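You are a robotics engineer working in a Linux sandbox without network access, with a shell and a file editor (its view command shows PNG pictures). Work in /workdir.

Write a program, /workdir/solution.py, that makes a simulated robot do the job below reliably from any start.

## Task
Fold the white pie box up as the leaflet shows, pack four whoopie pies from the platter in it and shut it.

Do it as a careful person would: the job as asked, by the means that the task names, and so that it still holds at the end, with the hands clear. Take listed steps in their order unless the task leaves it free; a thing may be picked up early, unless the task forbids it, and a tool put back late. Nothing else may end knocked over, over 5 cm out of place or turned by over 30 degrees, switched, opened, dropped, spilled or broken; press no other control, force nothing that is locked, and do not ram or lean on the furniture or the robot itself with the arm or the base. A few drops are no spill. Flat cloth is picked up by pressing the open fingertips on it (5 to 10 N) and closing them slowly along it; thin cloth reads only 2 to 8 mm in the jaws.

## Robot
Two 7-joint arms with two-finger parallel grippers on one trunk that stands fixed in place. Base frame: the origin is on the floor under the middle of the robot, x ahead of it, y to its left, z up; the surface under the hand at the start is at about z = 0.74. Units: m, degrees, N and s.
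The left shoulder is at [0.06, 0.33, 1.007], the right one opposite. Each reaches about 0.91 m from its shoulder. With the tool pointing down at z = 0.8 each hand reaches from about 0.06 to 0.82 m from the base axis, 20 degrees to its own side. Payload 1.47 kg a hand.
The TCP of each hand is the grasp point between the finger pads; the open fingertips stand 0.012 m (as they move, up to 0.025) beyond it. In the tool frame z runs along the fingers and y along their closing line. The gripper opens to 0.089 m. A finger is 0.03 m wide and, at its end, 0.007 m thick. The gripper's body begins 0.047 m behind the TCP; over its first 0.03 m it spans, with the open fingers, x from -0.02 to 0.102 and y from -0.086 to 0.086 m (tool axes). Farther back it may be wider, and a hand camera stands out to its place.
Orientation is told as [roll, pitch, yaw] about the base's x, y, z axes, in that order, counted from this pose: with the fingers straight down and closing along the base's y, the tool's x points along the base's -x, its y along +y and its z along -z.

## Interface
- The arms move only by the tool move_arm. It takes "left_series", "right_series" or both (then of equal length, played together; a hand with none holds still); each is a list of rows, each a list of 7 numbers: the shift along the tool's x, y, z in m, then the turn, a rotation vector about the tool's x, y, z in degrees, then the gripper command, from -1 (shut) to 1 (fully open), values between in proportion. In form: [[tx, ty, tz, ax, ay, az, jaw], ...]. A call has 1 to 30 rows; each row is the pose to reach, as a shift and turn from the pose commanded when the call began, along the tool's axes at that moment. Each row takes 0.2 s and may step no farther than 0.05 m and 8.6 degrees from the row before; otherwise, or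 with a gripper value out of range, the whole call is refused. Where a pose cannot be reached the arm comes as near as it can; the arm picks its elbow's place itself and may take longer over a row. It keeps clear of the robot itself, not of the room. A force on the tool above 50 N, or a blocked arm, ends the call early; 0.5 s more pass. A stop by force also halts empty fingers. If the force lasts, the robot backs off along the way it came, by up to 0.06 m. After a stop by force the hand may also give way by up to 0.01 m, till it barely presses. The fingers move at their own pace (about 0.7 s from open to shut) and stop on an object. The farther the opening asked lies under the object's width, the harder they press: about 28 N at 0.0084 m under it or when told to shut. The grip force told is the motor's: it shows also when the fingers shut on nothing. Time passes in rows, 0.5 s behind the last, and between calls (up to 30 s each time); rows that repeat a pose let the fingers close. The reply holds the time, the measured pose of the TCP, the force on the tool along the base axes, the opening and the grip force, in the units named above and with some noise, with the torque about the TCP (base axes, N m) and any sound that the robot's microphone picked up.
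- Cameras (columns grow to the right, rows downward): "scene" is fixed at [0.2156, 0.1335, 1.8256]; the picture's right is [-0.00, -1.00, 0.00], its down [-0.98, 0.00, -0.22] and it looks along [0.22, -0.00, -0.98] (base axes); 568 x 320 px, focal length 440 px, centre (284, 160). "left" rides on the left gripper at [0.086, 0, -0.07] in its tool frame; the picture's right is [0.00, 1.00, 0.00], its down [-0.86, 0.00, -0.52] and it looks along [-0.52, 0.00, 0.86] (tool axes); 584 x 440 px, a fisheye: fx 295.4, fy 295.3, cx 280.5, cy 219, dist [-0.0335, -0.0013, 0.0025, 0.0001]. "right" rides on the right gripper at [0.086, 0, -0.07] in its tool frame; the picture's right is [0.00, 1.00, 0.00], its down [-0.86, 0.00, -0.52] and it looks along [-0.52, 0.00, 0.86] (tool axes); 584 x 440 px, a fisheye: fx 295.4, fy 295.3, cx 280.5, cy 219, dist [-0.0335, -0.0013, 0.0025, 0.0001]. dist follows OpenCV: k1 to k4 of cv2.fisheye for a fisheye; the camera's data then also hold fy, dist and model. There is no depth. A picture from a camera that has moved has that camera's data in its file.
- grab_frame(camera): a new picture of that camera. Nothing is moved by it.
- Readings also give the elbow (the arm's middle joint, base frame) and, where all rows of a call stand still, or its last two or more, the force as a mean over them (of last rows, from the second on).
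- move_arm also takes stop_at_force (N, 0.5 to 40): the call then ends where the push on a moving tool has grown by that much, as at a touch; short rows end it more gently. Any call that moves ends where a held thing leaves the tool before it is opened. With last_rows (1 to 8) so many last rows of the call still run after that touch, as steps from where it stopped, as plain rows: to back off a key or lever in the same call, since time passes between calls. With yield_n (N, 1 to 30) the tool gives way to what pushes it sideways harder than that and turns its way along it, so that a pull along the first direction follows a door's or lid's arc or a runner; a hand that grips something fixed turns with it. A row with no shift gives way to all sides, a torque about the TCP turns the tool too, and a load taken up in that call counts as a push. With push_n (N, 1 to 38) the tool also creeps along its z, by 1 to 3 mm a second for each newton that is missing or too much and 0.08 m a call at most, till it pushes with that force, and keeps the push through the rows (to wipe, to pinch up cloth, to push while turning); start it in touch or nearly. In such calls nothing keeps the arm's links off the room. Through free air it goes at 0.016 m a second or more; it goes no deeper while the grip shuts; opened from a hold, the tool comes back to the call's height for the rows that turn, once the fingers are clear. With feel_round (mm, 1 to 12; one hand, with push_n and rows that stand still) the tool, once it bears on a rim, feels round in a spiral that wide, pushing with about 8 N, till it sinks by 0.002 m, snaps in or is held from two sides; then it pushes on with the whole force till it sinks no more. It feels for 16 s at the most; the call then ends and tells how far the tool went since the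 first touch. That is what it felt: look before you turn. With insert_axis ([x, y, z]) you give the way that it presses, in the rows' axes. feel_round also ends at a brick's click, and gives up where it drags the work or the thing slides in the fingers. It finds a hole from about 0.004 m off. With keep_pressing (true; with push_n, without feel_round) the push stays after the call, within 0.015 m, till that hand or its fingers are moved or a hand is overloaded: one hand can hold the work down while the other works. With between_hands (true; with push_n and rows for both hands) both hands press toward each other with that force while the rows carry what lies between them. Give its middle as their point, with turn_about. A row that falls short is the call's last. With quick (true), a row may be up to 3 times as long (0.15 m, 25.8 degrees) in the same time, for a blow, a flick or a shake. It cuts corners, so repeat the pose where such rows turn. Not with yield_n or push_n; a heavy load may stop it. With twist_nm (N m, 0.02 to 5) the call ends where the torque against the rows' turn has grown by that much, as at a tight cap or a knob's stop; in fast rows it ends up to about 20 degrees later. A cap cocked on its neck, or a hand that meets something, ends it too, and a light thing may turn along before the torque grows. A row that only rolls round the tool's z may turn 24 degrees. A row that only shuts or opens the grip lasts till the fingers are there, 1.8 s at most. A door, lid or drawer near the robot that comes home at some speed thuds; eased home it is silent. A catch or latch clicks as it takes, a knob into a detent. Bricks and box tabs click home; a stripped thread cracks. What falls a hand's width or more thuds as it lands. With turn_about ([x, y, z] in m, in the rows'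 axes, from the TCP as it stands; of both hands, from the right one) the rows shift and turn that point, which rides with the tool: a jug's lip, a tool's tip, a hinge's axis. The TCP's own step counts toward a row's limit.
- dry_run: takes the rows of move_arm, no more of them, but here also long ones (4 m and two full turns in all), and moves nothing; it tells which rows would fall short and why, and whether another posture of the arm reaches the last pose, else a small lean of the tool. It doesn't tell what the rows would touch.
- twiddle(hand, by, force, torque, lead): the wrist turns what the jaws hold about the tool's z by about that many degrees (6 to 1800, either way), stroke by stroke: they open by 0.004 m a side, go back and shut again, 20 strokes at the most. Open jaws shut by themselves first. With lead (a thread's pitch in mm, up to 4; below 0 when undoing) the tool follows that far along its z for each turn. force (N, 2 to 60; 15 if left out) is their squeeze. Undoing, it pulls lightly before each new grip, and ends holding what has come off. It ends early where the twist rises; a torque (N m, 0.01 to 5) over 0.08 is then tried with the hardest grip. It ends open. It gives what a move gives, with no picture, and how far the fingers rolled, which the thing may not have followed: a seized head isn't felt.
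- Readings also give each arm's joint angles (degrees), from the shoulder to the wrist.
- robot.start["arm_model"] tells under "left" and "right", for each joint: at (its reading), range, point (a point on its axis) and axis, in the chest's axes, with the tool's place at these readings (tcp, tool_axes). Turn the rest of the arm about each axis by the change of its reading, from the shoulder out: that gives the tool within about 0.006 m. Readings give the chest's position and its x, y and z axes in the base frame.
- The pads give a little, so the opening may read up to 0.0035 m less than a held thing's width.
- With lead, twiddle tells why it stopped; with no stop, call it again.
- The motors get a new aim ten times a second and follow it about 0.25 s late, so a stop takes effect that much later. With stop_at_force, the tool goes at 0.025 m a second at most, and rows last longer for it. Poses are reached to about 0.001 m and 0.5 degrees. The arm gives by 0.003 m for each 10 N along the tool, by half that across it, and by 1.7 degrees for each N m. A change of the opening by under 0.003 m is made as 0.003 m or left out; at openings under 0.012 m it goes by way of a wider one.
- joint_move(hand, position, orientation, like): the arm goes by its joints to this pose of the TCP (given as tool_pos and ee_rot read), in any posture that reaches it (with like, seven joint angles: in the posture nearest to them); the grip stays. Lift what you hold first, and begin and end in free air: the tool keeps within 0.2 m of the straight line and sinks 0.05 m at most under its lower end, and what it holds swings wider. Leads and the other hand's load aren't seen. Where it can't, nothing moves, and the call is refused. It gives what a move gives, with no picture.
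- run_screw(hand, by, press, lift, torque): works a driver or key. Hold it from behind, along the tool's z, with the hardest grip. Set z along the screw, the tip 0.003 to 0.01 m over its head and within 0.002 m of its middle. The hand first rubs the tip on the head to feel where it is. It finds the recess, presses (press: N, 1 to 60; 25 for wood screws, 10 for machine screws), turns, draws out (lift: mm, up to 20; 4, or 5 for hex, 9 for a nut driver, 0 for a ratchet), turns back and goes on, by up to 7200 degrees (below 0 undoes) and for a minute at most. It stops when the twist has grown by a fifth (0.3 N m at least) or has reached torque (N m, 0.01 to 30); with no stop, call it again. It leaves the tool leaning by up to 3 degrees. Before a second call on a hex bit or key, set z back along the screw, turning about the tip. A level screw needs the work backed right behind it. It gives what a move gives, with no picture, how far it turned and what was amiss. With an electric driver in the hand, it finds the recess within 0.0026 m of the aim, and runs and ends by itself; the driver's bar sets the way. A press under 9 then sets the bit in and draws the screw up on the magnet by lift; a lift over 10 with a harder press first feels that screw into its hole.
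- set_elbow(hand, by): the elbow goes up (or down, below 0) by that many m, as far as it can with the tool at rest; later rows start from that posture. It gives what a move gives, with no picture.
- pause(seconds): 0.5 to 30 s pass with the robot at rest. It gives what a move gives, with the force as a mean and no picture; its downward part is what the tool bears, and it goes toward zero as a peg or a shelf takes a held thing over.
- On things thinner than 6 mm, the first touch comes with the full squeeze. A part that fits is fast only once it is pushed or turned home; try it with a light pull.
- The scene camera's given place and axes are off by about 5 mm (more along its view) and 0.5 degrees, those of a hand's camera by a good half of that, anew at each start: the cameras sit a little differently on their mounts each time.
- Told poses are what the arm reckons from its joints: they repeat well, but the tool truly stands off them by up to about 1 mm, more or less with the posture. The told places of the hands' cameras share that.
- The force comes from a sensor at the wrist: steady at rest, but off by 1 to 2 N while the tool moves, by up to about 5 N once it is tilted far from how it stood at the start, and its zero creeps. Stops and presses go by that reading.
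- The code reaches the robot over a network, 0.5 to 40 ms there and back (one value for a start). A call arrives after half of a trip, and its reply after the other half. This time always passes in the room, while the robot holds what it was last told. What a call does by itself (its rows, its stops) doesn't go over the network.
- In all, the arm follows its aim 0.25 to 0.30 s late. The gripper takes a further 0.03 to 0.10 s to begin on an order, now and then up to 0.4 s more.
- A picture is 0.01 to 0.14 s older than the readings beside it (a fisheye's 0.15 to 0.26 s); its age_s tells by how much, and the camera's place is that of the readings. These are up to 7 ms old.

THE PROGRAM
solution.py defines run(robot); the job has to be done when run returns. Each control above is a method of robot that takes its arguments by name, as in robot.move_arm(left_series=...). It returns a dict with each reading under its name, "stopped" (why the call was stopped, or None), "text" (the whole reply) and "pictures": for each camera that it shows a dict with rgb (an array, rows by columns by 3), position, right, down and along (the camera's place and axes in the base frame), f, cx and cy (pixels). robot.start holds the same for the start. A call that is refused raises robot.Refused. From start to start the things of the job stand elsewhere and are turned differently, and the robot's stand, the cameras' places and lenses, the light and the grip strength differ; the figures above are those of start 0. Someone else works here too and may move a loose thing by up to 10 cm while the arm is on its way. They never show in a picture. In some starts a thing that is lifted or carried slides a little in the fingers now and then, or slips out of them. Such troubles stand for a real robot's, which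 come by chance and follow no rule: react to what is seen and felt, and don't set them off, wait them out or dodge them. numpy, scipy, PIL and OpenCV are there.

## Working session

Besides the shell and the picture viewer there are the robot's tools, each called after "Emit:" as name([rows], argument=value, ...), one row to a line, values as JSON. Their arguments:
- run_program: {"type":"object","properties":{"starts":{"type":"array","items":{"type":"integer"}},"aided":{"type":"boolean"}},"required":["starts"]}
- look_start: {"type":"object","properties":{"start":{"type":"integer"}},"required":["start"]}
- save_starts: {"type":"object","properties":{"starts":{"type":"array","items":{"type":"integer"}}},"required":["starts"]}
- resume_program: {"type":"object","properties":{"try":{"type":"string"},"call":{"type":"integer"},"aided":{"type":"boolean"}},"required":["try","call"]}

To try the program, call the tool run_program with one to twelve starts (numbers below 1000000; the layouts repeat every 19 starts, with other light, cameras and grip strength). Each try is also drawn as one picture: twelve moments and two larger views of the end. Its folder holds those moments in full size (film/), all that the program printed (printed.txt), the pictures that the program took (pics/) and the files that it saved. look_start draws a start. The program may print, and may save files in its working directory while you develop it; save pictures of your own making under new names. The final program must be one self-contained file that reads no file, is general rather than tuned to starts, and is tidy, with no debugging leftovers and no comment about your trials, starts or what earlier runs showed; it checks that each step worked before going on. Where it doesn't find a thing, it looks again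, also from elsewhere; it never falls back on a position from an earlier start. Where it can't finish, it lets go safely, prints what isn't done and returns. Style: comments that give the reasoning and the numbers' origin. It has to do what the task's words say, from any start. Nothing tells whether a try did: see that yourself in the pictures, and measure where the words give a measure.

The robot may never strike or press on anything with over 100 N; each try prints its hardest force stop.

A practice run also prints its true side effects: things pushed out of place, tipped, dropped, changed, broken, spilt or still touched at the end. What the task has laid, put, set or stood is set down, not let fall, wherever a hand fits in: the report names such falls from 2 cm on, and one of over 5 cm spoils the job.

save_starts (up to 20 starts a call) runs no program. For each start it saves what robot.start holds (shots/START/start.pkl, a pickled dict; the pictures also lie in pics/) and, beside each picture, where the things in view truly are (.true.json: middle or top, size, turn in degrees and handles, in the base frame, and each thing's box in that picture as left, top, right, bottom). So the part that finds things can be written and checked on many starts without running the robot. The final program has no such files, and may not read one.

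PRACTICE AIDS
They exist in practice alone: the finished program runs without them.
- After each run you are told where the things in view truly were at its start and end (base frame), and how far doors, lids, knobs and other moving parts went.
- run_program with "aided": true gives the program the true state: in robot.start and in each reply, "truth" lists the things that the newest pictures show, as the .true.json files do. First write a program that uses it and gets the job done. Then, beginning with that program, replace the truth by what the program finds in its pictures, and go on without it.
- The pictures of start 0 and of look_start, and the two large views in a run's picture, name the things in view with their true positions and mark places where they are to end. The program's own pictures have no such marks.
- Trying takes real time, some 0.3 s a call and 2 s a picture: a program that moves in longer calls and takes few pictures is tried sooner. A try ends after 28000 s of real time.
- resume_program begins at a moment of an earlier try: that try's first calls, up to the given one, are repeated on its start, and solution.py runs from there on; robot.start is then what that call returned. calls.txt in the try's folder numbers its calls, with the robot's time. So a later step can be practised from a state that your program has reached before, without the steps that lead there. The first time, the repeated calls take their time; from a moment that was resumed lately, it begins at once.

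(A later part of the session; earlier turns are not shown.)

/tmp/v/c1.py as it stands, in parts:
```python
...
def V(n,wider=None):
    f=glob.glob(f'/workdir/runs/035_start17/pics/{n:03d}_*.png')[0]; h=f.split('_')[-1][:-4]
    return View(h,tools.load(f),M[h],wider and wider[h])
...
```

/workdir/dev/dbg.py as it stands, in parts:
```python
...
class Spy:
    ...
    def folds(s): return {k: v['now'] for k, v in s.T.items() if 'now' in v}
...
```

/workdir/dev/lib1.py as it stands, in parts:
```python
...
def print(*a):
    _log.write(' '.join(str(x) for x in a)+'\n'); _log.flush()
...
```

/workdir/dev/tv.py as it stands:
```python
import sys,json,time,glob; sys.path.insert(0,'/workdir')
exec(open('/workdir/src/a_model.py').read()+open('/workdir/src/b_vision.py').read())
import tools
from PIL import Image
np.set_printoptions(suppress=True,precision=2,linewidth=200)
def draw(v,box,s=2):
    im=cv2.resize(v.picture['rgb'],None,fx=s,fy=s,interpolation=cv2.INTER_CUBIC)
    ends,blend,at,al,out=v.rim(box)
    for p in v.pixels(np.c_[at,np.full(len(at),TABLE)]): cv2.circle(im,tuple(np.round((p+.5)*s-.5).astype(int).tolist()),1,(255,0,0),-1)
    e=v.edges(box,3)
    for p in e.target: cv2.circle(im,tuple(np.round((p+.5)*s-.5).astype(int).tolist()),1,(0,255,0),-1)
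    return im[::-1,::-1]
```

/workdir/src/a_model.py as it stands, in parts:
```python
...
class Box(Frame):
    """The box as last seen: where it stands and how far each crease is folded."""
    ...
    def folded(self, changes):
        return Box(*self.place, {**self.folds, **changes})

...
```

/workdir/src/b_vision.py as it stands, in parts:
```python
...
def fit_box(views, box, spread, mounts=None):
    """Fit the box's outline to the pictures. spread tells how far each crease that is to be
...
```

View /tmp/v/a.png

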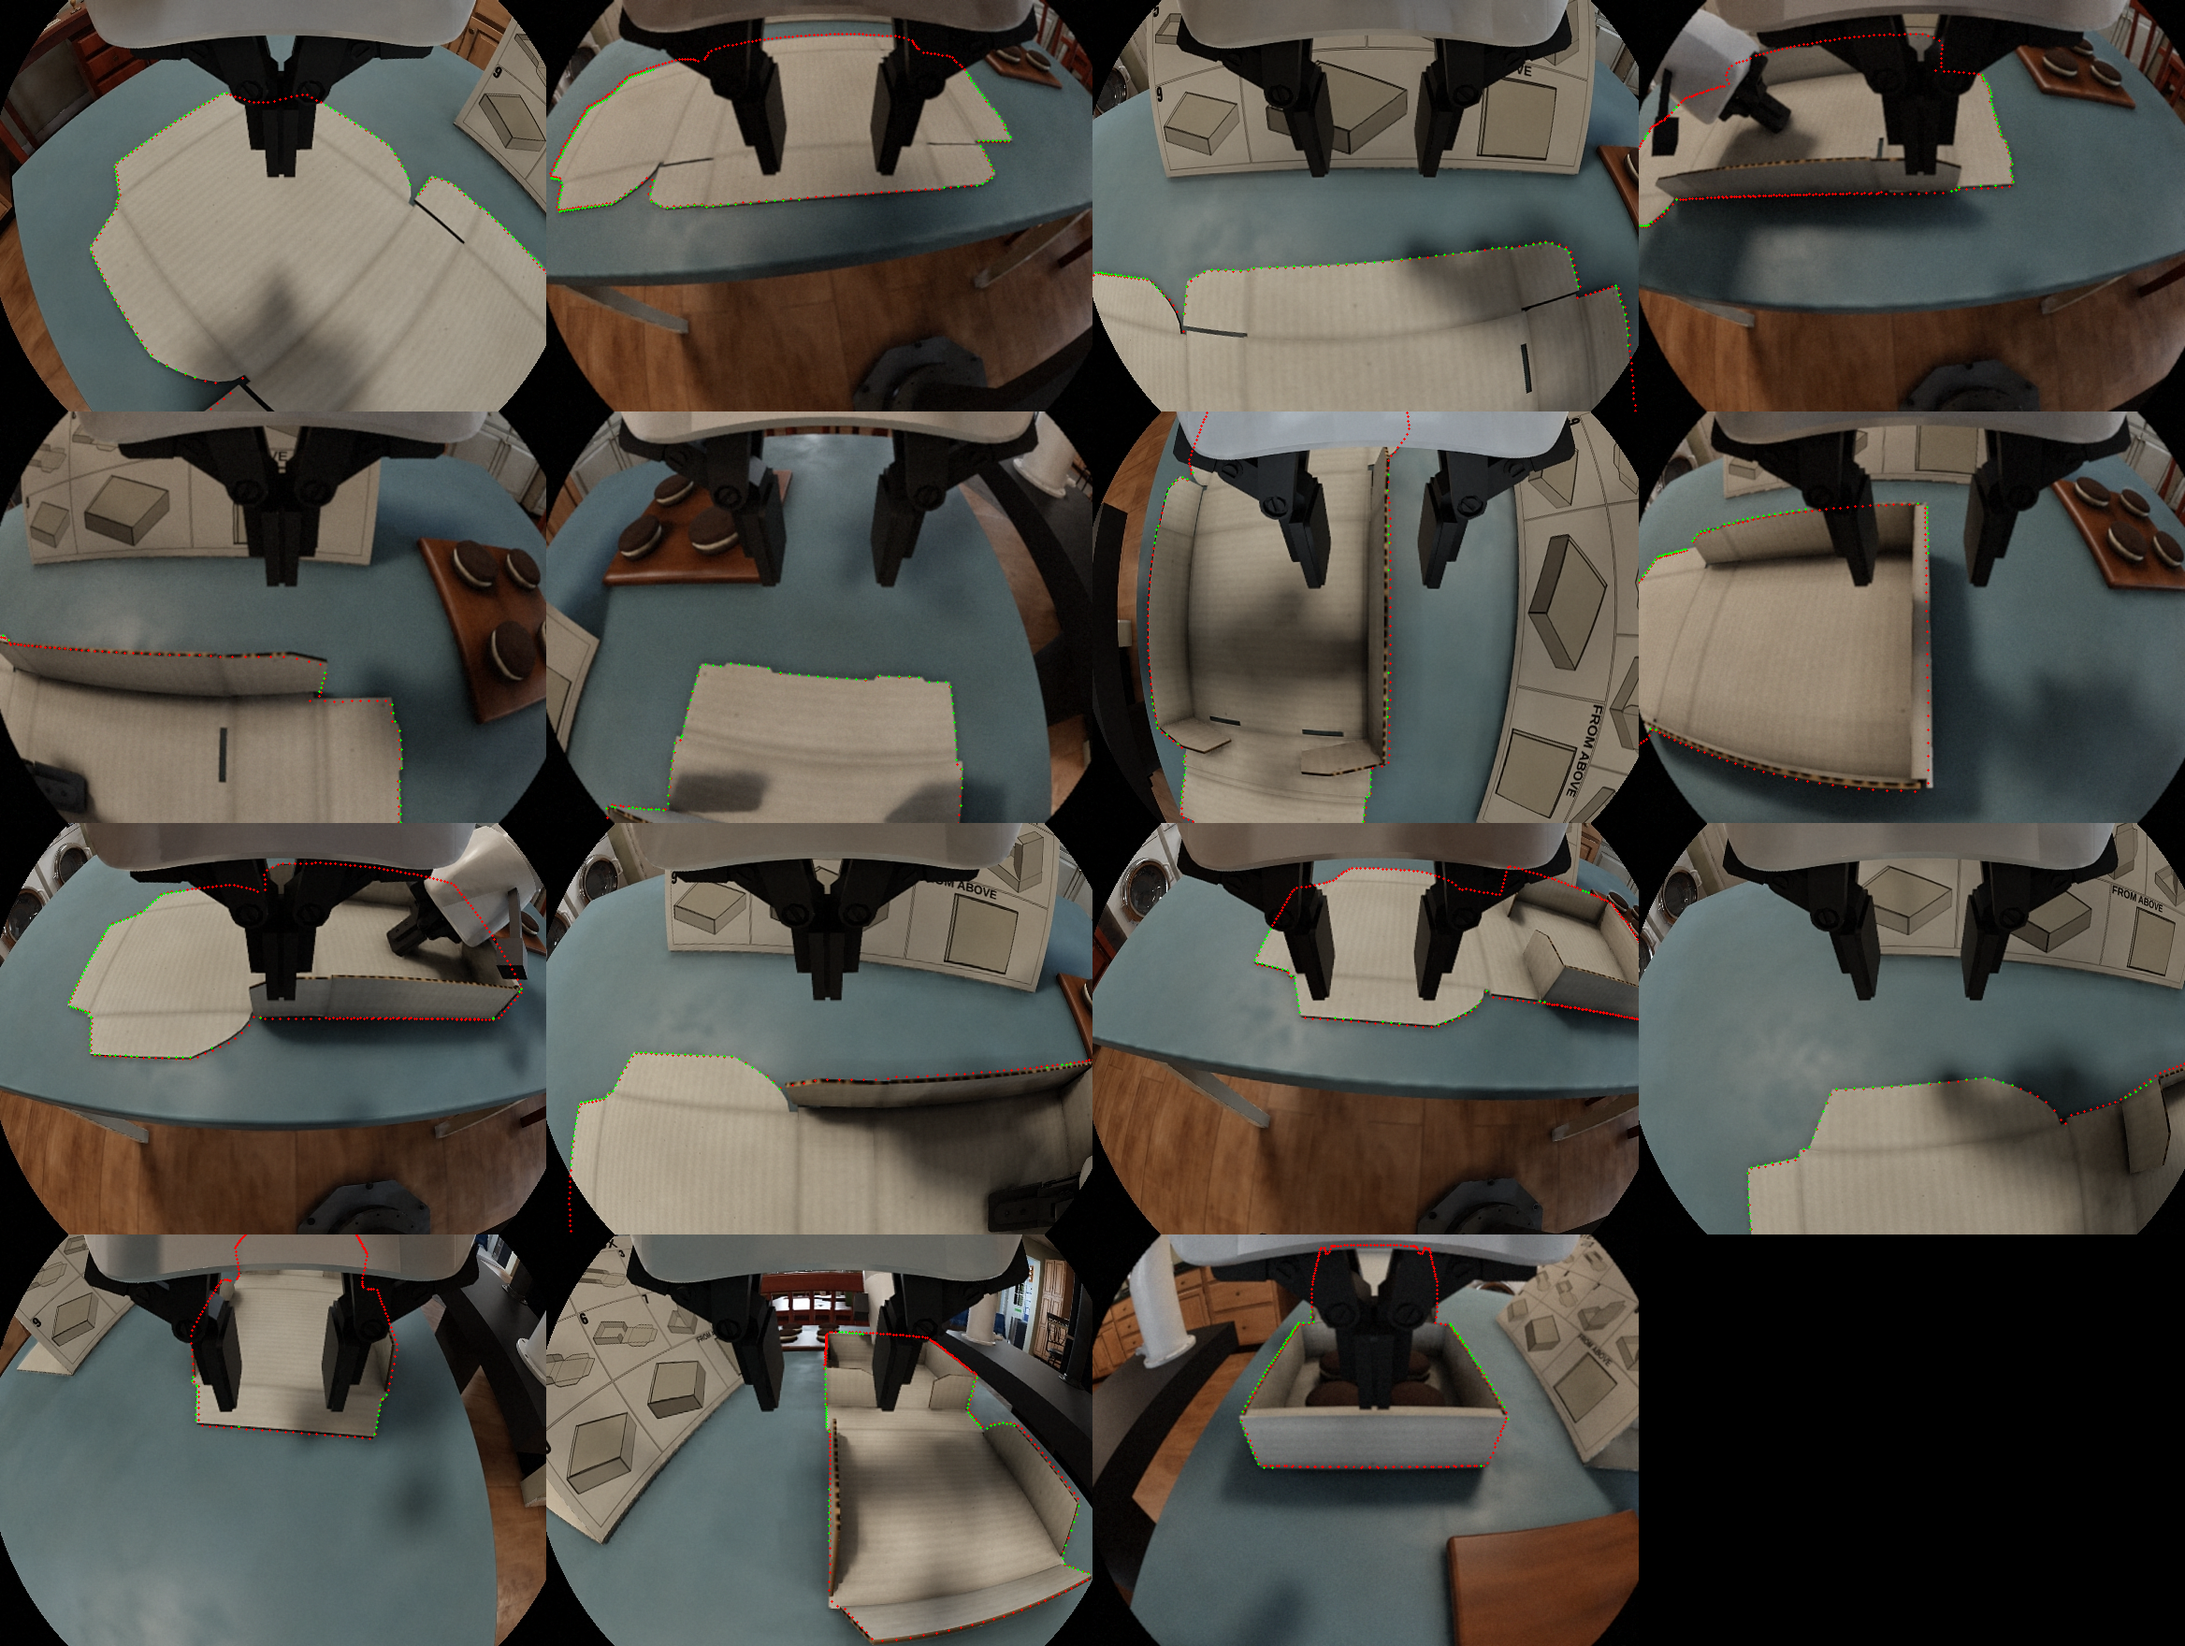

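```bash
cd /workdir && awk '/== raise_side -1/,/== pack/' runs/035_start17/log.txt | grep -v "LOOK" | sed 's/run:[0-9]*//; s/<lambda>:[0-9]*//' | cut -c1-230 | sed -n '8,135p'
```

```text
     #22 t26 approach:660<raise_side:840 | r [-169.6   -0.2   78.2] F[ 0.  -0.1  0.1] w39.6 g0 
     #24 t27 approach:662<raise_side:840 | r [-168.5   -0.1    7.7] F[-0.1 -0.   0.1] w39.6 g0 
     #25 t28 approach:663<raise_side:840 | r [-168.2   -0.3    0.3] F[-0.1 -0.2  0.7] w39.6 g0 
     #26 t30 hold:767<approach:667 | l [ 9.6 14.1 10.6] F[ 0.  -0.4  0.1] w0.0 g22 
     #27 t32 hold:768<approach:667 | l [ 9.5 13.3  5.7] F[ 0.3 -0.6  1.2] w0.0 g22 
     #28 t33 hold:769<approach:667 | l [ 9.4 13.7  4.1] F[ 1.3 -2.3 18.9] w0.0 g22 
     #29 t34 play:674<stroke:683 | l [ 9.3 13.8  4.1] F[ 9.5 -1.4 18. ] w0.0 g22 | r [-159.2    0.2    0.1] F[-11.1  -0.8   3.9] w39.6 g0 
     #30 t40 play:674<stroke:698 | l [ 9.1 14.9  4.1] F[ 5.2 -1.3 17.8] w0.0 g22 | r [-109.4    0.7   41.4] F[-3.8  1.   1.9] w39.3 g0 {'near side': 89.5, 'X': 490.0}
     #31 t42 play:674<stroke:699 | l [ 9.2 14.9  4. ] F[ 1.3 -0.7 17.9] w0.0 g22 | r [-156.2    0.2   21.5] F[0.2 0.  0. ] w39.6 g0 {'near side': 43.5}
     #32 t43 play:674<raise_side:842 | l [ 9.2 14.9  4. ] F[ 1.4 -1.1 17.4] w0.0 g22 | r [-156.5    0.1   24.7] F[ 0.3 -0.2 -0.1] w39.6 g0 
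     #33 t49 play:674<raise_side:845 | l [ 9.3 14.9  4.1] F[ 4.2 -1.2 18.1] w0.0 g22 | r [-74.4   0.4  29.2] F[-9.6 -2.1  4.2] w39.6 g0 {'near side': 140.0, 'near back ear': -11.2, 'near front ear': -11.3}
     #34 t52 play:674<raise_side:846 | l [ 9.3 14.9  4. ] F[ 1.7 -0.8 17.5] w0.0 g22 | r [-116.4    0.    90.3] F[-0.1 -0.3  0.2] w39.6 g0 {'near side': 79.7, 'near back ear': -0.8, 'near front ear': -0.8}
     #35 t54 raise_side:847< | l [ 9.3 14.9  4. ] F[ 1.7 -1.  17.5] w0.0 g22 | r [ -90.7 -118.7  130.1] F[-0.1 -0.1  0.3] w39.6 g0 
== raise_side 1 call 41
     #42 t62 approach:660<raise_side:840 | l [168.7   1.9  79.3] F[-0.2  0.1 -0.4] w40.5 g0 
     #44 t63 approach:662<raise_side:840 | l [168.1   1.3   8.5] F[-0.   0.1  0.3] w40.5 g0 
     #45 t64 approach:663<raise_side:840 | l [168.5   1.3  -0.6] F[-0.   0.3  1.4] w40.5 g0 
     #46 t66 hold:767<approach:667 | r [-10.  -15.7  10.8] F[0.1 0.2 0.1] w0.0 g23 
     #47 t68 hold:768<approach:667 | r [-10.5 -15.5   5.5] F[-0.1  0.2  1. ] w0.0 g23 {'Y': 249.0}
     #48 t69 hold:769<approach:667 | r [-10.5 -15.9   4.2] F[ 0.3  0.5 21.6] w0.0 g22 
     #49 t71 play:674<stroke:683 | l [158.5   0.5  -0.4] F[9.5 0.4 3.4] w40.5 g0 | r [-10.6 -15.9   4.2] F[-7.8  1.6 20.7] w0.0 g23 
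     #50 t77 play:674<stroke:698 | l [108.9   0.2  39.8] F[5.  0.6 2.1] w40.5 g1 | r [-10.6 -15.9   4.2] F[-2.1  2.3 20.6] w0.0 g22 {'far side': 90.8}
     #51 t78 play:674<stroke:699 | l [154.8  -0.6  19.7] F[0.2 0.1 0.3] w40.5 g0 | r [-10.6 -16.    4.2] F[ 0.5  0.6 21.7] w0.0 g23 {'far side': 44.2}
     #52 t79 play:674<raise_side:842 | l [154.8   0.6  23.6] F[ 0.3  0.1 -0.2] w40.5 g0 | r [-10.5 -16.    4.2] F[ 0.4  0.9 21.4] w0.0 g23 
     #53 t86 play:674<raise_side:845 | l [71.8 -0.2 29.4] F[ 9.6 -0.1  3.4] w40.5 g0 | r [-10.7 -15.9   4.2] F[-2.6  0.  22.6] w0.0 g22 {'far side': 141.9, 'far back ear': -15.8, 'far front ear': -15.8}
     #54 t88 play:674<raise_side:846 | l [115.   -0.5  90.1] F[ 0.6  0.4 -0.3] w40.5 g0 | r [-10.7 -15.9   4.2] F[ 0.5  1.  21.2] w0.0 g23 {'far side': 80.8, 'far front ear': -2.8, 'far back ear': -2.8}
     #55 t90 raise_side:847< | l [ 90.8 119.2 130.1] F[ 0.2 -0.1  0. ] w40.5 g0 | r [-10.7 -15.9   4.2] F[ 0.3  0.5 21.7] w0.0 g22 
== fold_ears front (-1, 1) call 61
     #62 t99 hold:767<fold_ears:853 | l [-0.1 19.9 11.3] F[ 0.1 -0.5  0.1] w0.0 g20 
     #63 t100 hold:768<fold_ears:853 | l [ 0.1 19.9  5.6] F[ 0.6 -0.3  0.9] w0.0 g20 
     #64 t102 hold:769<fold_ears:853 | l [ 0.2 20.   4.2] F[ 1.8 -0.9 13.2] w0.0 g20 
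     #65 t103 fold_ears:858<front_ears:1067 | l [ 0.1 20.   4.2] F[ 1.9 -1.  13.1] w0.0 g20 | r [-131.  -126.2   90.8] F[-0.1 -0.1  0.1] w0.0 g19 
     #67 t104 fold_ears:860<front_ears:1067 | l [ 0.1 20.   4.2] F[ 1.5 -0.8 13.5] w0.0 g20 | r [-130.2 -125.9   22.9] F[-0.   0.1  0.4] w0.0 g19 
     #68 t110 fold_ears:861<front_ears:1067 | l [ 0.1 20.   4.2] F[ 1.6 -0.8 13.3] w0.0 g20 | r [-57.6 -68.   22.1] F[ 0.5 -0.3  0.4] w0.0 g19 {'near front ear': 145.4, 'near side': 76.8}
     #69 t112 fold_ears:862<front_ears:1067 | l [ 0.1 20.   4.1] F[ 1.3 -0.9 13.2] w0.0 g20 | r [ -55.8 -110.3   90.9] F[-0.   0.3 -0.2] w0.0 g19 {'near front ear': 81.6}
     #70 t114 fold_ears:858<front_ears:1067 | l [ 0.1 20.   4.2] F[ 1.5 -0.9 13.3] w0.0 g20 | r [ 129.2 -128.4   90.7] F[-0.1 -0.1  0.2] w0.0 g19 
     #72 t115 fold_ears:860<front_ears:1067 | l [ 0.1 20.   4.2] F[ 1.9 -0.8 13.1] w0.0 g20 | r [ 129.  -128.5   23.7] F[-0.1  0.1  0.5] w0.0 g19 
     #73 t121 fold_ears:861<front_ears:1067 | l [-0.  20.1  4.2] F[ 1.4 -0.8 13.3] w0.0 g20 | r [ 56.4 -68.7  22.5] F[-0.6 -0.4  0.3] w0.0 g19 {'far front ear': 143.0, 'far side': 77.0}
     #74 t124 fold_ears:862<front_ears:1067 | l [-0.  20.1  4.1] F[ 1.4 -0.6 13.3] w0.0 g20 | r [  54.  -111.6   90.5] F[0. 0. 0.] w0.0 g19 {'far front ear': 80.2}
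     #75 t126 fold_ears:863<front_ears:1067 | l [-0.  20.1  4.1] F[ 1.5 -0.6 13.2] w0.0 g20 | r [  -1.2 -197.9  130.9] F[ 0.  -0.1  0. ] w0.0 g19 
== raise_front call 81
     #82 t133 raise_front:868< | r [  5.  -87.9 256. ] F[-0.1 -0.1  0.1] w88.7 g0 
     #83 t135 approach:660<raise_front:870 | r [  -1.9 -230.1   80.2] F[ 0.2 -0.4  0.3] w39.6 g0 
     #85 t136 approach:662<raise_front:870 | r [  -1.9 -230.     9.4] F[ 0.1 -0.1  0.2] w39.6 g0 
     #86 t137 approach:663<raise_front:870 | r [  -1.4 -229.5    0.1] F[ 0.  -0.1  0.7] w39.9 g0 
     #87 t140 hold:767<approach:667 | l [-0.6 -0.6 11. ] F[ 0.2 -0.3  0.2] w0.0 g23 
     #88 t141 hold:768<approach:667 | l [ 0.  -0.7  5.5] F[ 0.2 -0.2  1.5] w0.0 g23 
     #89 t142 hold:769<approach:667 | l [ 0.2 -0.5  4.3] F[ 3.6 -1.9 16.5] w0.0 g23 
     #90 t144 play:674<stroke:683 | l [ 0.2 -0.5  4.2] F[ 3.4  3.9 16.3] w0.0 g23 | r [  -0.4 -220.1    0.2] F[ 0.4 -5.2  2.6] w39.9 g0 
     #91 t150 play:674<stroke:698 | l [ 0.1 -0.5  4.2] F[ 3.9 -0.  15.9] w0.0 g23 | r [  -0.5 -114.8   97.6] F[ 0.4 -1.5  0.9] w39.6 g0 {'inner wall': 6.4, 'wall top': 7.3, 'front wall': 84.4, 'near front ear': 87.9, 'far front ea
     #92 t152 play:674<stroke:699 | l [ 0.1 -0.4  4.3] F[ 2.9 -1.5 18.2] w0.0 g23 | r [  -0.3 -205.4   56.5] F[ 0.2 -0.1  0.1] w39.6 g0 {'inner wall': 1.4, 'wall top': 1.4, 'front wall': 39.6, 'near front ear': 81.6, 'far front ea
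     #93 t153 leave:703<raise_front:872 | l [ 0.  -0.4  4.3] F[ 2.7 -1.4 18.3] w0.0 g22 | r [  -0.6 -229.4  100.8] F[-0.1  0.1  0. ] w39.6 g0 
== roll_front call 99
     #100 t160 roll_front:900< | l [ -8.8 169.5 254.5] F[ 0.4 -0.1  0.3] w88.7 g0 
     #101 t162 pinch:775<roll_front:901 | l [96.7 34.3 99. ] F[ 0.3 -0.2  0.4] w43.5 g0 
     #103 t163 pinch:777<roll_front:901 | l [96.  33.8 21.3] F[-0.1 -0.3  0.3] w43.5 g0 
     #104 t164 pinch:778<roll_front:901 | l [91.1 35.1 21.5] F[ 0.4 -0.3  0.1] w19.6 g0 {'X': 486.0}
     #105 t166 pinch:779<roll_front:901 | l [91.6 34.4 21.8] F[ 0.2 -0.1  2.6] w2.7 g25 {'far side': 89.6, 'far front ear': 85.7, 'X': 490.0}
     #106 t168 roll_front:904< | l [91.3 34.1 21.8] F[-0.4 -1.1  3.9] w2.7 g24 | r [  -0.5 -200.5   48.5] F[-0.   0.2  0.2] w0.0 g22 {'Y': 247.0}
     #107 t170 roll_front:905< | l [91.3 34.5 21.8] F[-0.1 -0.3  3.5] w2.7 g25 | r [   0.4 -113.    94.3] F[-0. -1.  0.] w0.0 g23 {'inner wall': 3.8, 'wall top': 4.6, 'front wall': 82.0, 'far front ear': 89.1, 'near front ear': 87
     #108 t176 roll_front:907< | l [91.3 35.5 21.8] F[-0.1  2.   2.9] w3.2 g25 | r [  0.5 -53.4  52.4] F[-0.8 -1.7  6. ] w0.0 g23 {'inner wall': 12.0, 'wall top': 84.9, 'front wall': 90.6, 'near front ear': 106.3, 'near side': 90.
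     #109 t179 roll_front:909< | l [91.5 34.2 21.7] F[ 0.3 -0.9  3.1] w2.7 g24 | r [  -0.  -155.7   70. ] F[-0.   0.3  0.2] w0.0 g22 {'inner wall': 1.5, 'wall top': 44.9, 'front wall': 49.8, 'near front ear': 81.6, 'far front ear'
     #110 t181 roll_front:911< | l [91.5 34.4 21.6] F[ 0.3 -0.7  3.1] w2.7 g24 | r [   0.2 -172.    48.8] F[0.  0.3 0.4] w62.1 g0 
     #111 t183 roll_front:913< | l [91.5 34.5 21.6] F[ 0.4 -1.   3. ] w2.7 g25 | r [   0.5 -144.4   59.8] F[ 0.  -0.3  0.1] w62.1 g0 {'front wall': 56.1}
     #112 t184 roll_front:913< | l [91.5 34.6 21.6] F[ 0.4 -1.1  2.7] w2.7 g24 | r [   0.5 -128.1   61.9] F[ 0.  -0.1  0.3] w62.1 g0 {'wall top': 47.6, 'front wall': 65.3, 'near front ear': 83.3}
     #113 t185 roll_front:913< | l [91.5 34.7 21.6] F[ 0.2 -0.4  3.3] w2.7 g25 | r [   0.4 -112.6   61.2] F[-0.1 -0.7  0.3] w62.1 g0 {'wall top': 51.3, 'front wall': 73.4, 'far front ear': 88.5, 'near front ear': 85.3}
     #114 t187 roll_front:913< | l [91.6 34.8 21.6] F[ 0.1 -0.3  3. ] w2.7 g25 | r [  0.7 -95.9  56.3] F[ 0.  -0.6  1.5] w62.4 g1 {'wall top': 58.3, 'inner wall': 3.3, 'front wall': 81.1, 'near front ear': 89.2}
     #115 t188 roll_front:913< | l [91.6 34.8 21.6] F[0.3 0.  2.8] w2.7 g25 | r [  0.9 -84.5  48.3] F[-0.6 -0.2  2. ] w62.4 g1 {'wall top': 65.1, 'inner wall': 5.3, 'front wall': 88.5, 'near front ear': 103.0}
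     #116 t189 roll_front:916< | l [91.6 34.8 21.6] F[0.6 0.2 2.7] w2.7 g25 | r [  0.8 -76.6  34.7] F[-0.1 -2.1  3.7] w56.8 g1 {'wall top': 84.5, 'inner wall': 9.1, 'front wall': 90.5, 'far front ear': 90.1, 'near front ear': 107.
     #117 t190 roll_front:916< | l [91.6 34.8 21.6] F[0.6 0.6 2.5] w2.7 g25 | r [  0.8 -76.5  31.9] F[-1.3 -2.3  7.4] w53.6 g2 {'wall top': 88.4, 'inner wall': 12.4, 'near front ear': 106.1, 'near side': 91.5}
     #118 t192 roll_front:916< | l [91.6 34.9 21.6] F[1.5 1.  1.9] w2.7 g25 | r [  0.9 -75.6  32.4] F[-2.8 -3.5 14.6] w47.9 g6 {'wall top': 82.9, 'inner wall': 24.0, 'far front ear': 91.7}
   >> 119 ['stopped in row 3 (right hand): the held thing left the tool; the commanded pose is now the measured one']
     #119 t193 roll_front:916< | l [91.6 34.7 21.6] F[0.5 1.1 2.6] w2.7 g24 | r [  0.2 -79.8  19.2] F[ 0.1 -0.3  3.8] w37.6 g0 {'wall top': 93.7, 'inner wall': 41.4, 'far front ear': 89.6, 'near front ear': 92.1, 'near side': 89.8
     #120 t193 roll_front:916< | l [91.4 34.6 21.6] F[ 0.9 -0.6  0.4] w2.7 g25 | r [  0.1 -80.3  20.1] F[0.5 0.4 2.6] w37.6 g0 {'front wall': 88.7, 'near front ear': 90.5}
     #121 t194 roll_front:916< | l [91.6 35.2 21.6] F[-0.   1.2  0.5] w3.2 g25 | r [  0.1 -83.6  17.7] F[ 0.3 -0.4  3.5] w28.7 g2 {'wall top': 96.4, 'inner wall': 52.4, 'Y': 249.0}
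     #122 t196 roll_front:918< | l [91.5 34.6 21.6] F[0.4 0.2 0.3] w3.2 g25 | r [  0.8 -83.8  10. ] F[-0.2 -1.7  5.8] w28.7 g3 {'inner wall': 57.4}
     #123 t198 roll_front:919< | l [91.4 34.6 21.6] F[-0.1 -0.5  0.3] w3.2 g25 | r [  0.7 -86.1   8.8] F[0.6 0.6 3.4] w25.2 g6 {'inner wall': 63.3}
     #124 t199 squeeze:898<roll_front:921 | l [91.7 35.2 21.6] F[0.5 0.3 0.2] w3.2 g25 | r [  0.9 -86.1   8.8] F[-0.5 -2.2  4.8] w24.0 g22 {'inner wall': 69.2, 'wall top': 92.2}
     #125 t200 squeeze:898<roll_front:921 | l [91.6 35.3 21.8] F[0.7 1.2 0.5] w3.2 g25 | r [  0.6 -86.6   9.3] F[-0.5 -1.9  1. ] w21.9 g24 {'inner wall': 76.2, 'wall top': 87.4}
     #126 t202 squeeze:898<roll_front:921 | l [91.4 35.1 22.8] F[-0.1  1.6  2.1] w2.7 g25 | r [  0.5 -87.9  11.8] F[ 0.4 -2.2 -1.7] w19.6 g22 {'inner wall': 85.5, 'wall top': 81.3, 'Z': 743.0}
     #127 t203 squeeze:898<roll_front:921 | l [91.3 34.5 23.4] F[-0.5  1.8  3.7] w2.7 g25 | r [  0.2 -89.2  13.9] F[ 0.8 -2.4 -3.8] w18.0 g19 {'inner wall': 91.6, 'wall top': 77.4, 'Z': 745.0}
     #128 t205 squeeze:898<roll_front:921 | l [91.4 34.9 23.7] F[-0.6  2.4  4.6] w3.2 g25 | r [ -0.5 -91.4  16.4] F[ 0.7 -3.  -4.4] w12.1 g22 {'inner wall': 107.1, 'wall top': 70.0}
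     #129 t206 squeeze:898<roll_front:925 | l [91.8 35.3 22.4] F[0.3 2.  2.4] w3.2 g25 | r [  0.6 -91.9  12.5] F[-0.1 -2.5 -0.4] w10.4 g18 {'inner wall': 108.9}
     #130 t208 squeeze:898<roll_front:925 | l [91.2 34.9 21.7] F[0.9 0.5 0.6] w3.2 g25 | r [  0.1 -93.1   9.6] F[-0.1 -1.2  1.7] w9.2 g15 {'Z': 742.0}
     #131 t209 squeeze:898<roll_front:925 | l [91.2 35.  21.4] F[0.6 0.  0.3] w3.2 g25 | r [  0.3 -93.    8.9] F[ 0.3 -0.5  3.2] w9.2 g15 
     #132 t210 roll_front:927< | l [91.4 34.9 22.2] F[ 0.6 -0.2  0.9] w2.7 g25 | r [  0.9 -93.5   8. ] F[ 0.2 -0.1  0.7] w39.6 g0 {'inner wall': 103.5, 'wall top': 75.4}
     #133 t212 unpinch:786<roll_front:930 | l [91.4 35.  22.4] F[ 0.4 -0.3  0.5] w36.0 g0 
     #134 t214 roll_front:931< | l [ 60.  120.5 141. ] F[0.1 0.  0.3] w36.0 g0 | r [ -0.  -93.6  79.7] F[-0.3  0.1  0.1] w39.6 g0 
     #135 t215 roll_front:933< | r [  0.4 -92.1  79.5] F[-0.1 -0.2  0.1] w0.0 g22 
     #136 t216 roll_front:934< | r [  0.1 -91.5  63.7] F[ 0.1 -0.3  0. ] w0.0 g22 
   >> 137 ['heard: click, click']
     #137 t217 roll_front:935< | r [  0.2 -92.2  55. ] F[-0.3 -0.5  0.9] w0.0 g23 {'wall top': 80.5, 'inner wall': 98.6}
     #138 t219 roll_front:936< | r [  0.1 -91.8  53.9] F[ 1.4  0.8 25.5] w0.0 g22 {'wall top': 85.4, 'inner wall': 93.8}
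     #139 t223 roll_front:937< | r [  0.  -91.9  53.6] F[ 1.4  0.9 25.3] w0.0 g22 {'wall top': 88.6, 'inner wall': 90.6}
     #140 t225 roll_front:938< | r [  0.1 -92.6  57.5] F[ 0.  -0.2 -0.3] w0.0 g23 
== slide_tray call 145 12 [480. 130.   0.]
     #146 t231 slide_tray:825<make_room:793 | r [  0.1 -93.6  84.7] F[ 0.  -0.3  0.2] w39.9 g0 
     #148 t232 slide_tray:827<make_room:793 | r [  0.1 -92.6  25.6] F[ 0.  -0.2  0.6] w39.9 g0 
     #149 t233 slide_tray:828<make_room:793 | r [ -0.2 -92.4  24.7] F[-0.1  0.1  0. ] w18.0 g0 
     #150 t235 slide_tray:829<make_room:793 | r [ -0.2 -92.4  24.9] F[-0.2 -0.1 -0. ] w9.5 g28 
     #151 t238 slide_tray:830<make_room:793 | r [   2.9 -210.7   24.8] F[ 0.  -0.2  0. ] w9.5 g28 {'X': 479.0, 'Y': 130.0, 'yaw': 0.0}
     #152 t240 slide_tray:831<make_room:793 | r [   2.9 -210.7   25.3] F[-0.  -0.1 -0.1] w35.5 g0 
== fold_ears back (-1, 1) call 156
     #157 t244 hold:767<fold_ears:853 | r [-0.2  9.9 10.8] F[-0.1  0.1  0.1] w0.0 g22 
     #158 t246 hold:768<fold_ears:853 | r [ 0.1 10.   5.7] F[-0.1  0.1  0.5] w0.0 g23 
     #159 t247 hold:769<fold_ears:853 | r [0.2 9.9 4.1] F[ 1.5  1.3 14.6] w0.0 g22 
     #160 t249 fold_ears:858<back_ears:1071 | l [-130.7  128.6   92.5] F[0.4 0.2 0.1] w0.0 g22 | r [0.2 9.9 4.1] F[ 1.7  1.1 14.6] w0.0 g22 
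     #162 t250 fold_ears:860<back_ears:1071 | l [-130.9  128.2   25.1] F[0.3 0.  0.1] w0.0 g23 | r [0.2 9.9 4.1] F[ 1.2  0.8 15.3] w0.0 g22 
     #163 t256 fold_ears:861<back_ears:1071 | l [-58.   69.8  24.4] F[1.  0.2 0. ] w0.0 g22 | r [0.2 9.9 4.1] F[ 1.4  1.  14.8] w0.0 g22 {'near back ear': 150.0}
     #164 t258 fold_ears:862<back_ears:1071 | l [-55.7 112.   92.9] F[0.4 0.  0. ] w0.0 g23 | r [0.2 9.9 4.1] F[ 2.   1.7 13.9] w0.0 g22 {'near back ear': 84.5}
     #165 t259 fold_ears:858<back_ears:1071 | l [129.9 127.4  90.4] F[ 0.2  0.1 -0.2] w0.0 g23 | r [0.1 9.9 4.1] F[ 1.4  0.9 14.7] w0.0 g23 
     #167 t260 fold_ears:860<back_ears:1071 | l [128.7 127.1  22.4] F[ 0.1 -0.3  0.1] w0.0 g22 | r [0.1 9.9 4.1] F[ 1.3  0.7 15. ] w0.0 g22 
     #168 t266 fold_ears:861<back_ears:1071 | l [55.3 68.9 23.1] F[-0.3  0.2  0. ] w0.0 g23 | r [0.1 9.8 4.1] F[ 1.3  0.9 14.9] w0.0 g22 {'far back ear': 148.3}
     #169 t268 fold_ears:862<back_ears:1071 | l [ 53.9 111.4  91.3] F[ 0.1 -0.1 -0.1] w0.0 g22 | r [0.1 9.8 4.1] F[ 1.2  0.4 15.1] w0.0 g23 {'far back ear': 83.5}
     #170 t270 fold_ears:863<back_ears:1071 | l [ -0.5 199.6 131.1] F[ 0.2 -0.2  0.3] w0.0 g22 | r [0.1 9.8 4.1] F[ 1.1  0.3 15.2] w0.0 g22 
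== crease_wing -1 call 176
     #177 t277 crease_wing:945< | r [ -1.4 -90.7 255.2] F[-0.1  0.   0. ] w88.7 g0 
     #178 t278 crease_wing:945< | r [ -1.5 -90.5 255.1] F[-0.1  0.   0. ] w88.7 g0 
     #179 t280 approach:660<crease_wing:947 | l [-155.7  244.7   83.5] F[ 0.4 -0.2  0.2] w39.6 g0 
     #181 t281 approach:662<crease_wing:947 | l [-156.   245.6   12.2] F[ 0.3 -0.1  0.2] w39.6 g0 
     #182 t282 approach:663<crease_wing:947 | l [-156.2  245.6    0.4] F[-0.3  0.4  1.6] w39.6 g0 
     #183 t285 hold:767<approach:667 | r [ 22.4 228.4  10.9] F[-0.1 -0.1  0.1] w0.0 g23 
     #184 t286 hold:768<approach:667 | r [ 21.8 228.4   6.3] F[-0.2  0.1  0.6] w0.0 g23 {'Y': 132.0}
     #185 t288 hold:769<approach:667 | r [ 22.  228.3   6. ] F[-1.2 -1.2 24.3] w0.0 g23 
     #186 t290 play:674<stroke:683 | l [-145.9  245.2    0.6] F[-10.1   0.9   3.8] w39.6 g0 | r [ 22.1 228.2   6.2] F[ 6.9 -1.3 25.3] w0.0 g23 
     #187 t296 play:674<stroke:698 | l [-103.3  245.1   33. ] F[-4.5  0.6  2.7] w39.9 g0 | r [ 23.1 228.2   6.2] F[ 4.1  0.9 23.3] w0.0 g22 {'near wing': 90.8}
     #188 t297 play:674<stroke:699 | l [-144.   244.8   16.8] F[ 0.2 -0.3  0.3] w39.6 g0 | r [ 23.  228.2   6.1] F[ 0.4  0.3 23.6] w0.0 g22 {'near wing': 44.4}
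     #189 t298 play:674<crease_wing:950 | l [-143.7  245.1   19.6] F[ 0.5  0.  -0.1] w39.6 g0 | r [ 23.  228.2   6.1] F[ 0.6  0.8 23.3] w0.0 g22 
```

```bash
cd /workdir && cat > /tmp/v/c2.py <<'E'
exec(open('/tmp/v/c1.py').read().split('seq=')[0])
seq=[(23,(488.8,247.3,-3.6),{}),(48,None,{'near side':80}),(74,None,{'far side':80}),
(98,None,{'near front ear':82,'far front ear':81}),(119,None,{'front wall':40}),
(171,None,{'front wall':89.5,'wall top':85,'inner wall':94,'near side':89,'far side':89,'near front ear':89.5,'far front ear':89.5}),
(183,(478.9,131.3,0),{}),(205,None,{'near back ear':85,'far back ear':84}),(231,None,{'near wing':92}),(255,None,{'far wing':92}),(276,None,{'flap':45}),(299,None,{'back wall':33}),(390,None,{}),
(429,None,{'back wall': 88, 'lid': 92, 'flap': 87, 'near back ear': 89.5, 'far back ear': 89.5})]
box=Box(0,0,0); prev=None
for n,place,ch in seq:
    box=Box(*(place or box.place),box.folds); W=[V(n),V(n+1)]
    def fit(views,b): return fit_box(views,b,{k:(20 if k in ch else 2) for k,a in b.folds.items() if a or k in ch})
    for tag,views in (('after ',W),('before',prev)):
        if not ch: continue
        c=[('exp',ch),('none',{})]+([(k,{a:b for a,b in ch.items() if a!=k}) for k in ch] if len(ch)==2 else [])
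        s=''
        for name,h in c:
            f,q=fit(views,box.folded(h)); s+=' | %s %.3f %s'%(name,q,[round(f.folds[k]) for k in ch][:3])
        print(n,tag,list(ch)[0],s)
    box,q=fit(W,box.folded(ch)); prev=W
E
python3 /tmp/v/c2.py
```

```text
48 after  near side  | exp 0.993 [81] | none 0.838 [-1]
48 before near side  | exp 0.833 [80] | none 0.988 [8]
74 after  far side  | exp 0.985 [79] | none 0.921 [-13]
74 before far side  | exp 0.928 [68] | none 0.993 [1]
98 after  near front ear  | exp 0.982 [82, 85] | none 0.905 [13, 1] | near front ear 0.977 [13, 85] | far front ear 0.914 [82, 1]
98 before near front ear  | exp 0.903 [82, 80] | none 0.988 [0, -1] | near front ear 0.937 [0, 80] | far front ear 0.952 [82, -1]
119 after  front wall  | exp 0.978 [40] | none 0.824 [-4]
119 before front wall  | exp 0.840 [35] | none 0.977 [0]
171 after  front wall  | exp 0.963 [91, 84, 94] | none 0.757 [40, 0, 0]
171 before front wall  | exp 0.870 [90, 85, 94] | none 0.983 [40, -1, 2]
205 after  near back ear  | exp 0.963 [85, 81] | none 0.917 [8, 0] | near back ear 0.954 [8, 81] | far back ear 0.922 [85, 0]
205 before near back ear  | exp 0.893 [85, 84] | none 0.969 [0, -2] | near back ear 0.901 [1, 84] | far back ear 0.960 [85, -2]
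231 after  near wing  | exp 0.942 [90] | none 0.783 [0]
231 before near wing  | exp 0.813 [108] | none 0.963 [1]
255 after  far wing  | exp 0.936 [92] | none 0.841 [-34]
255 before far wing  | exp 0.846 [64] | none 0.943 [0]
276 after  flap  | exp 0.925 [47] | none 0.927 [45]
276 before flap  | exp 0.936 [0] | none 0.936 [0]
299 after  back wall  | exp 0.893 [33] | none 0.896 [33]
299 before back wall  | exp 0.928 [0] | none 0.925 [0]
429 after  back wall  | exp 0.922 [89, 88, 87] | none 0.278 [32, 0, 46]
429 before back wall  | exp 0.617 [93, 92, 87] | none 0.907 [31, 2, 45]
```

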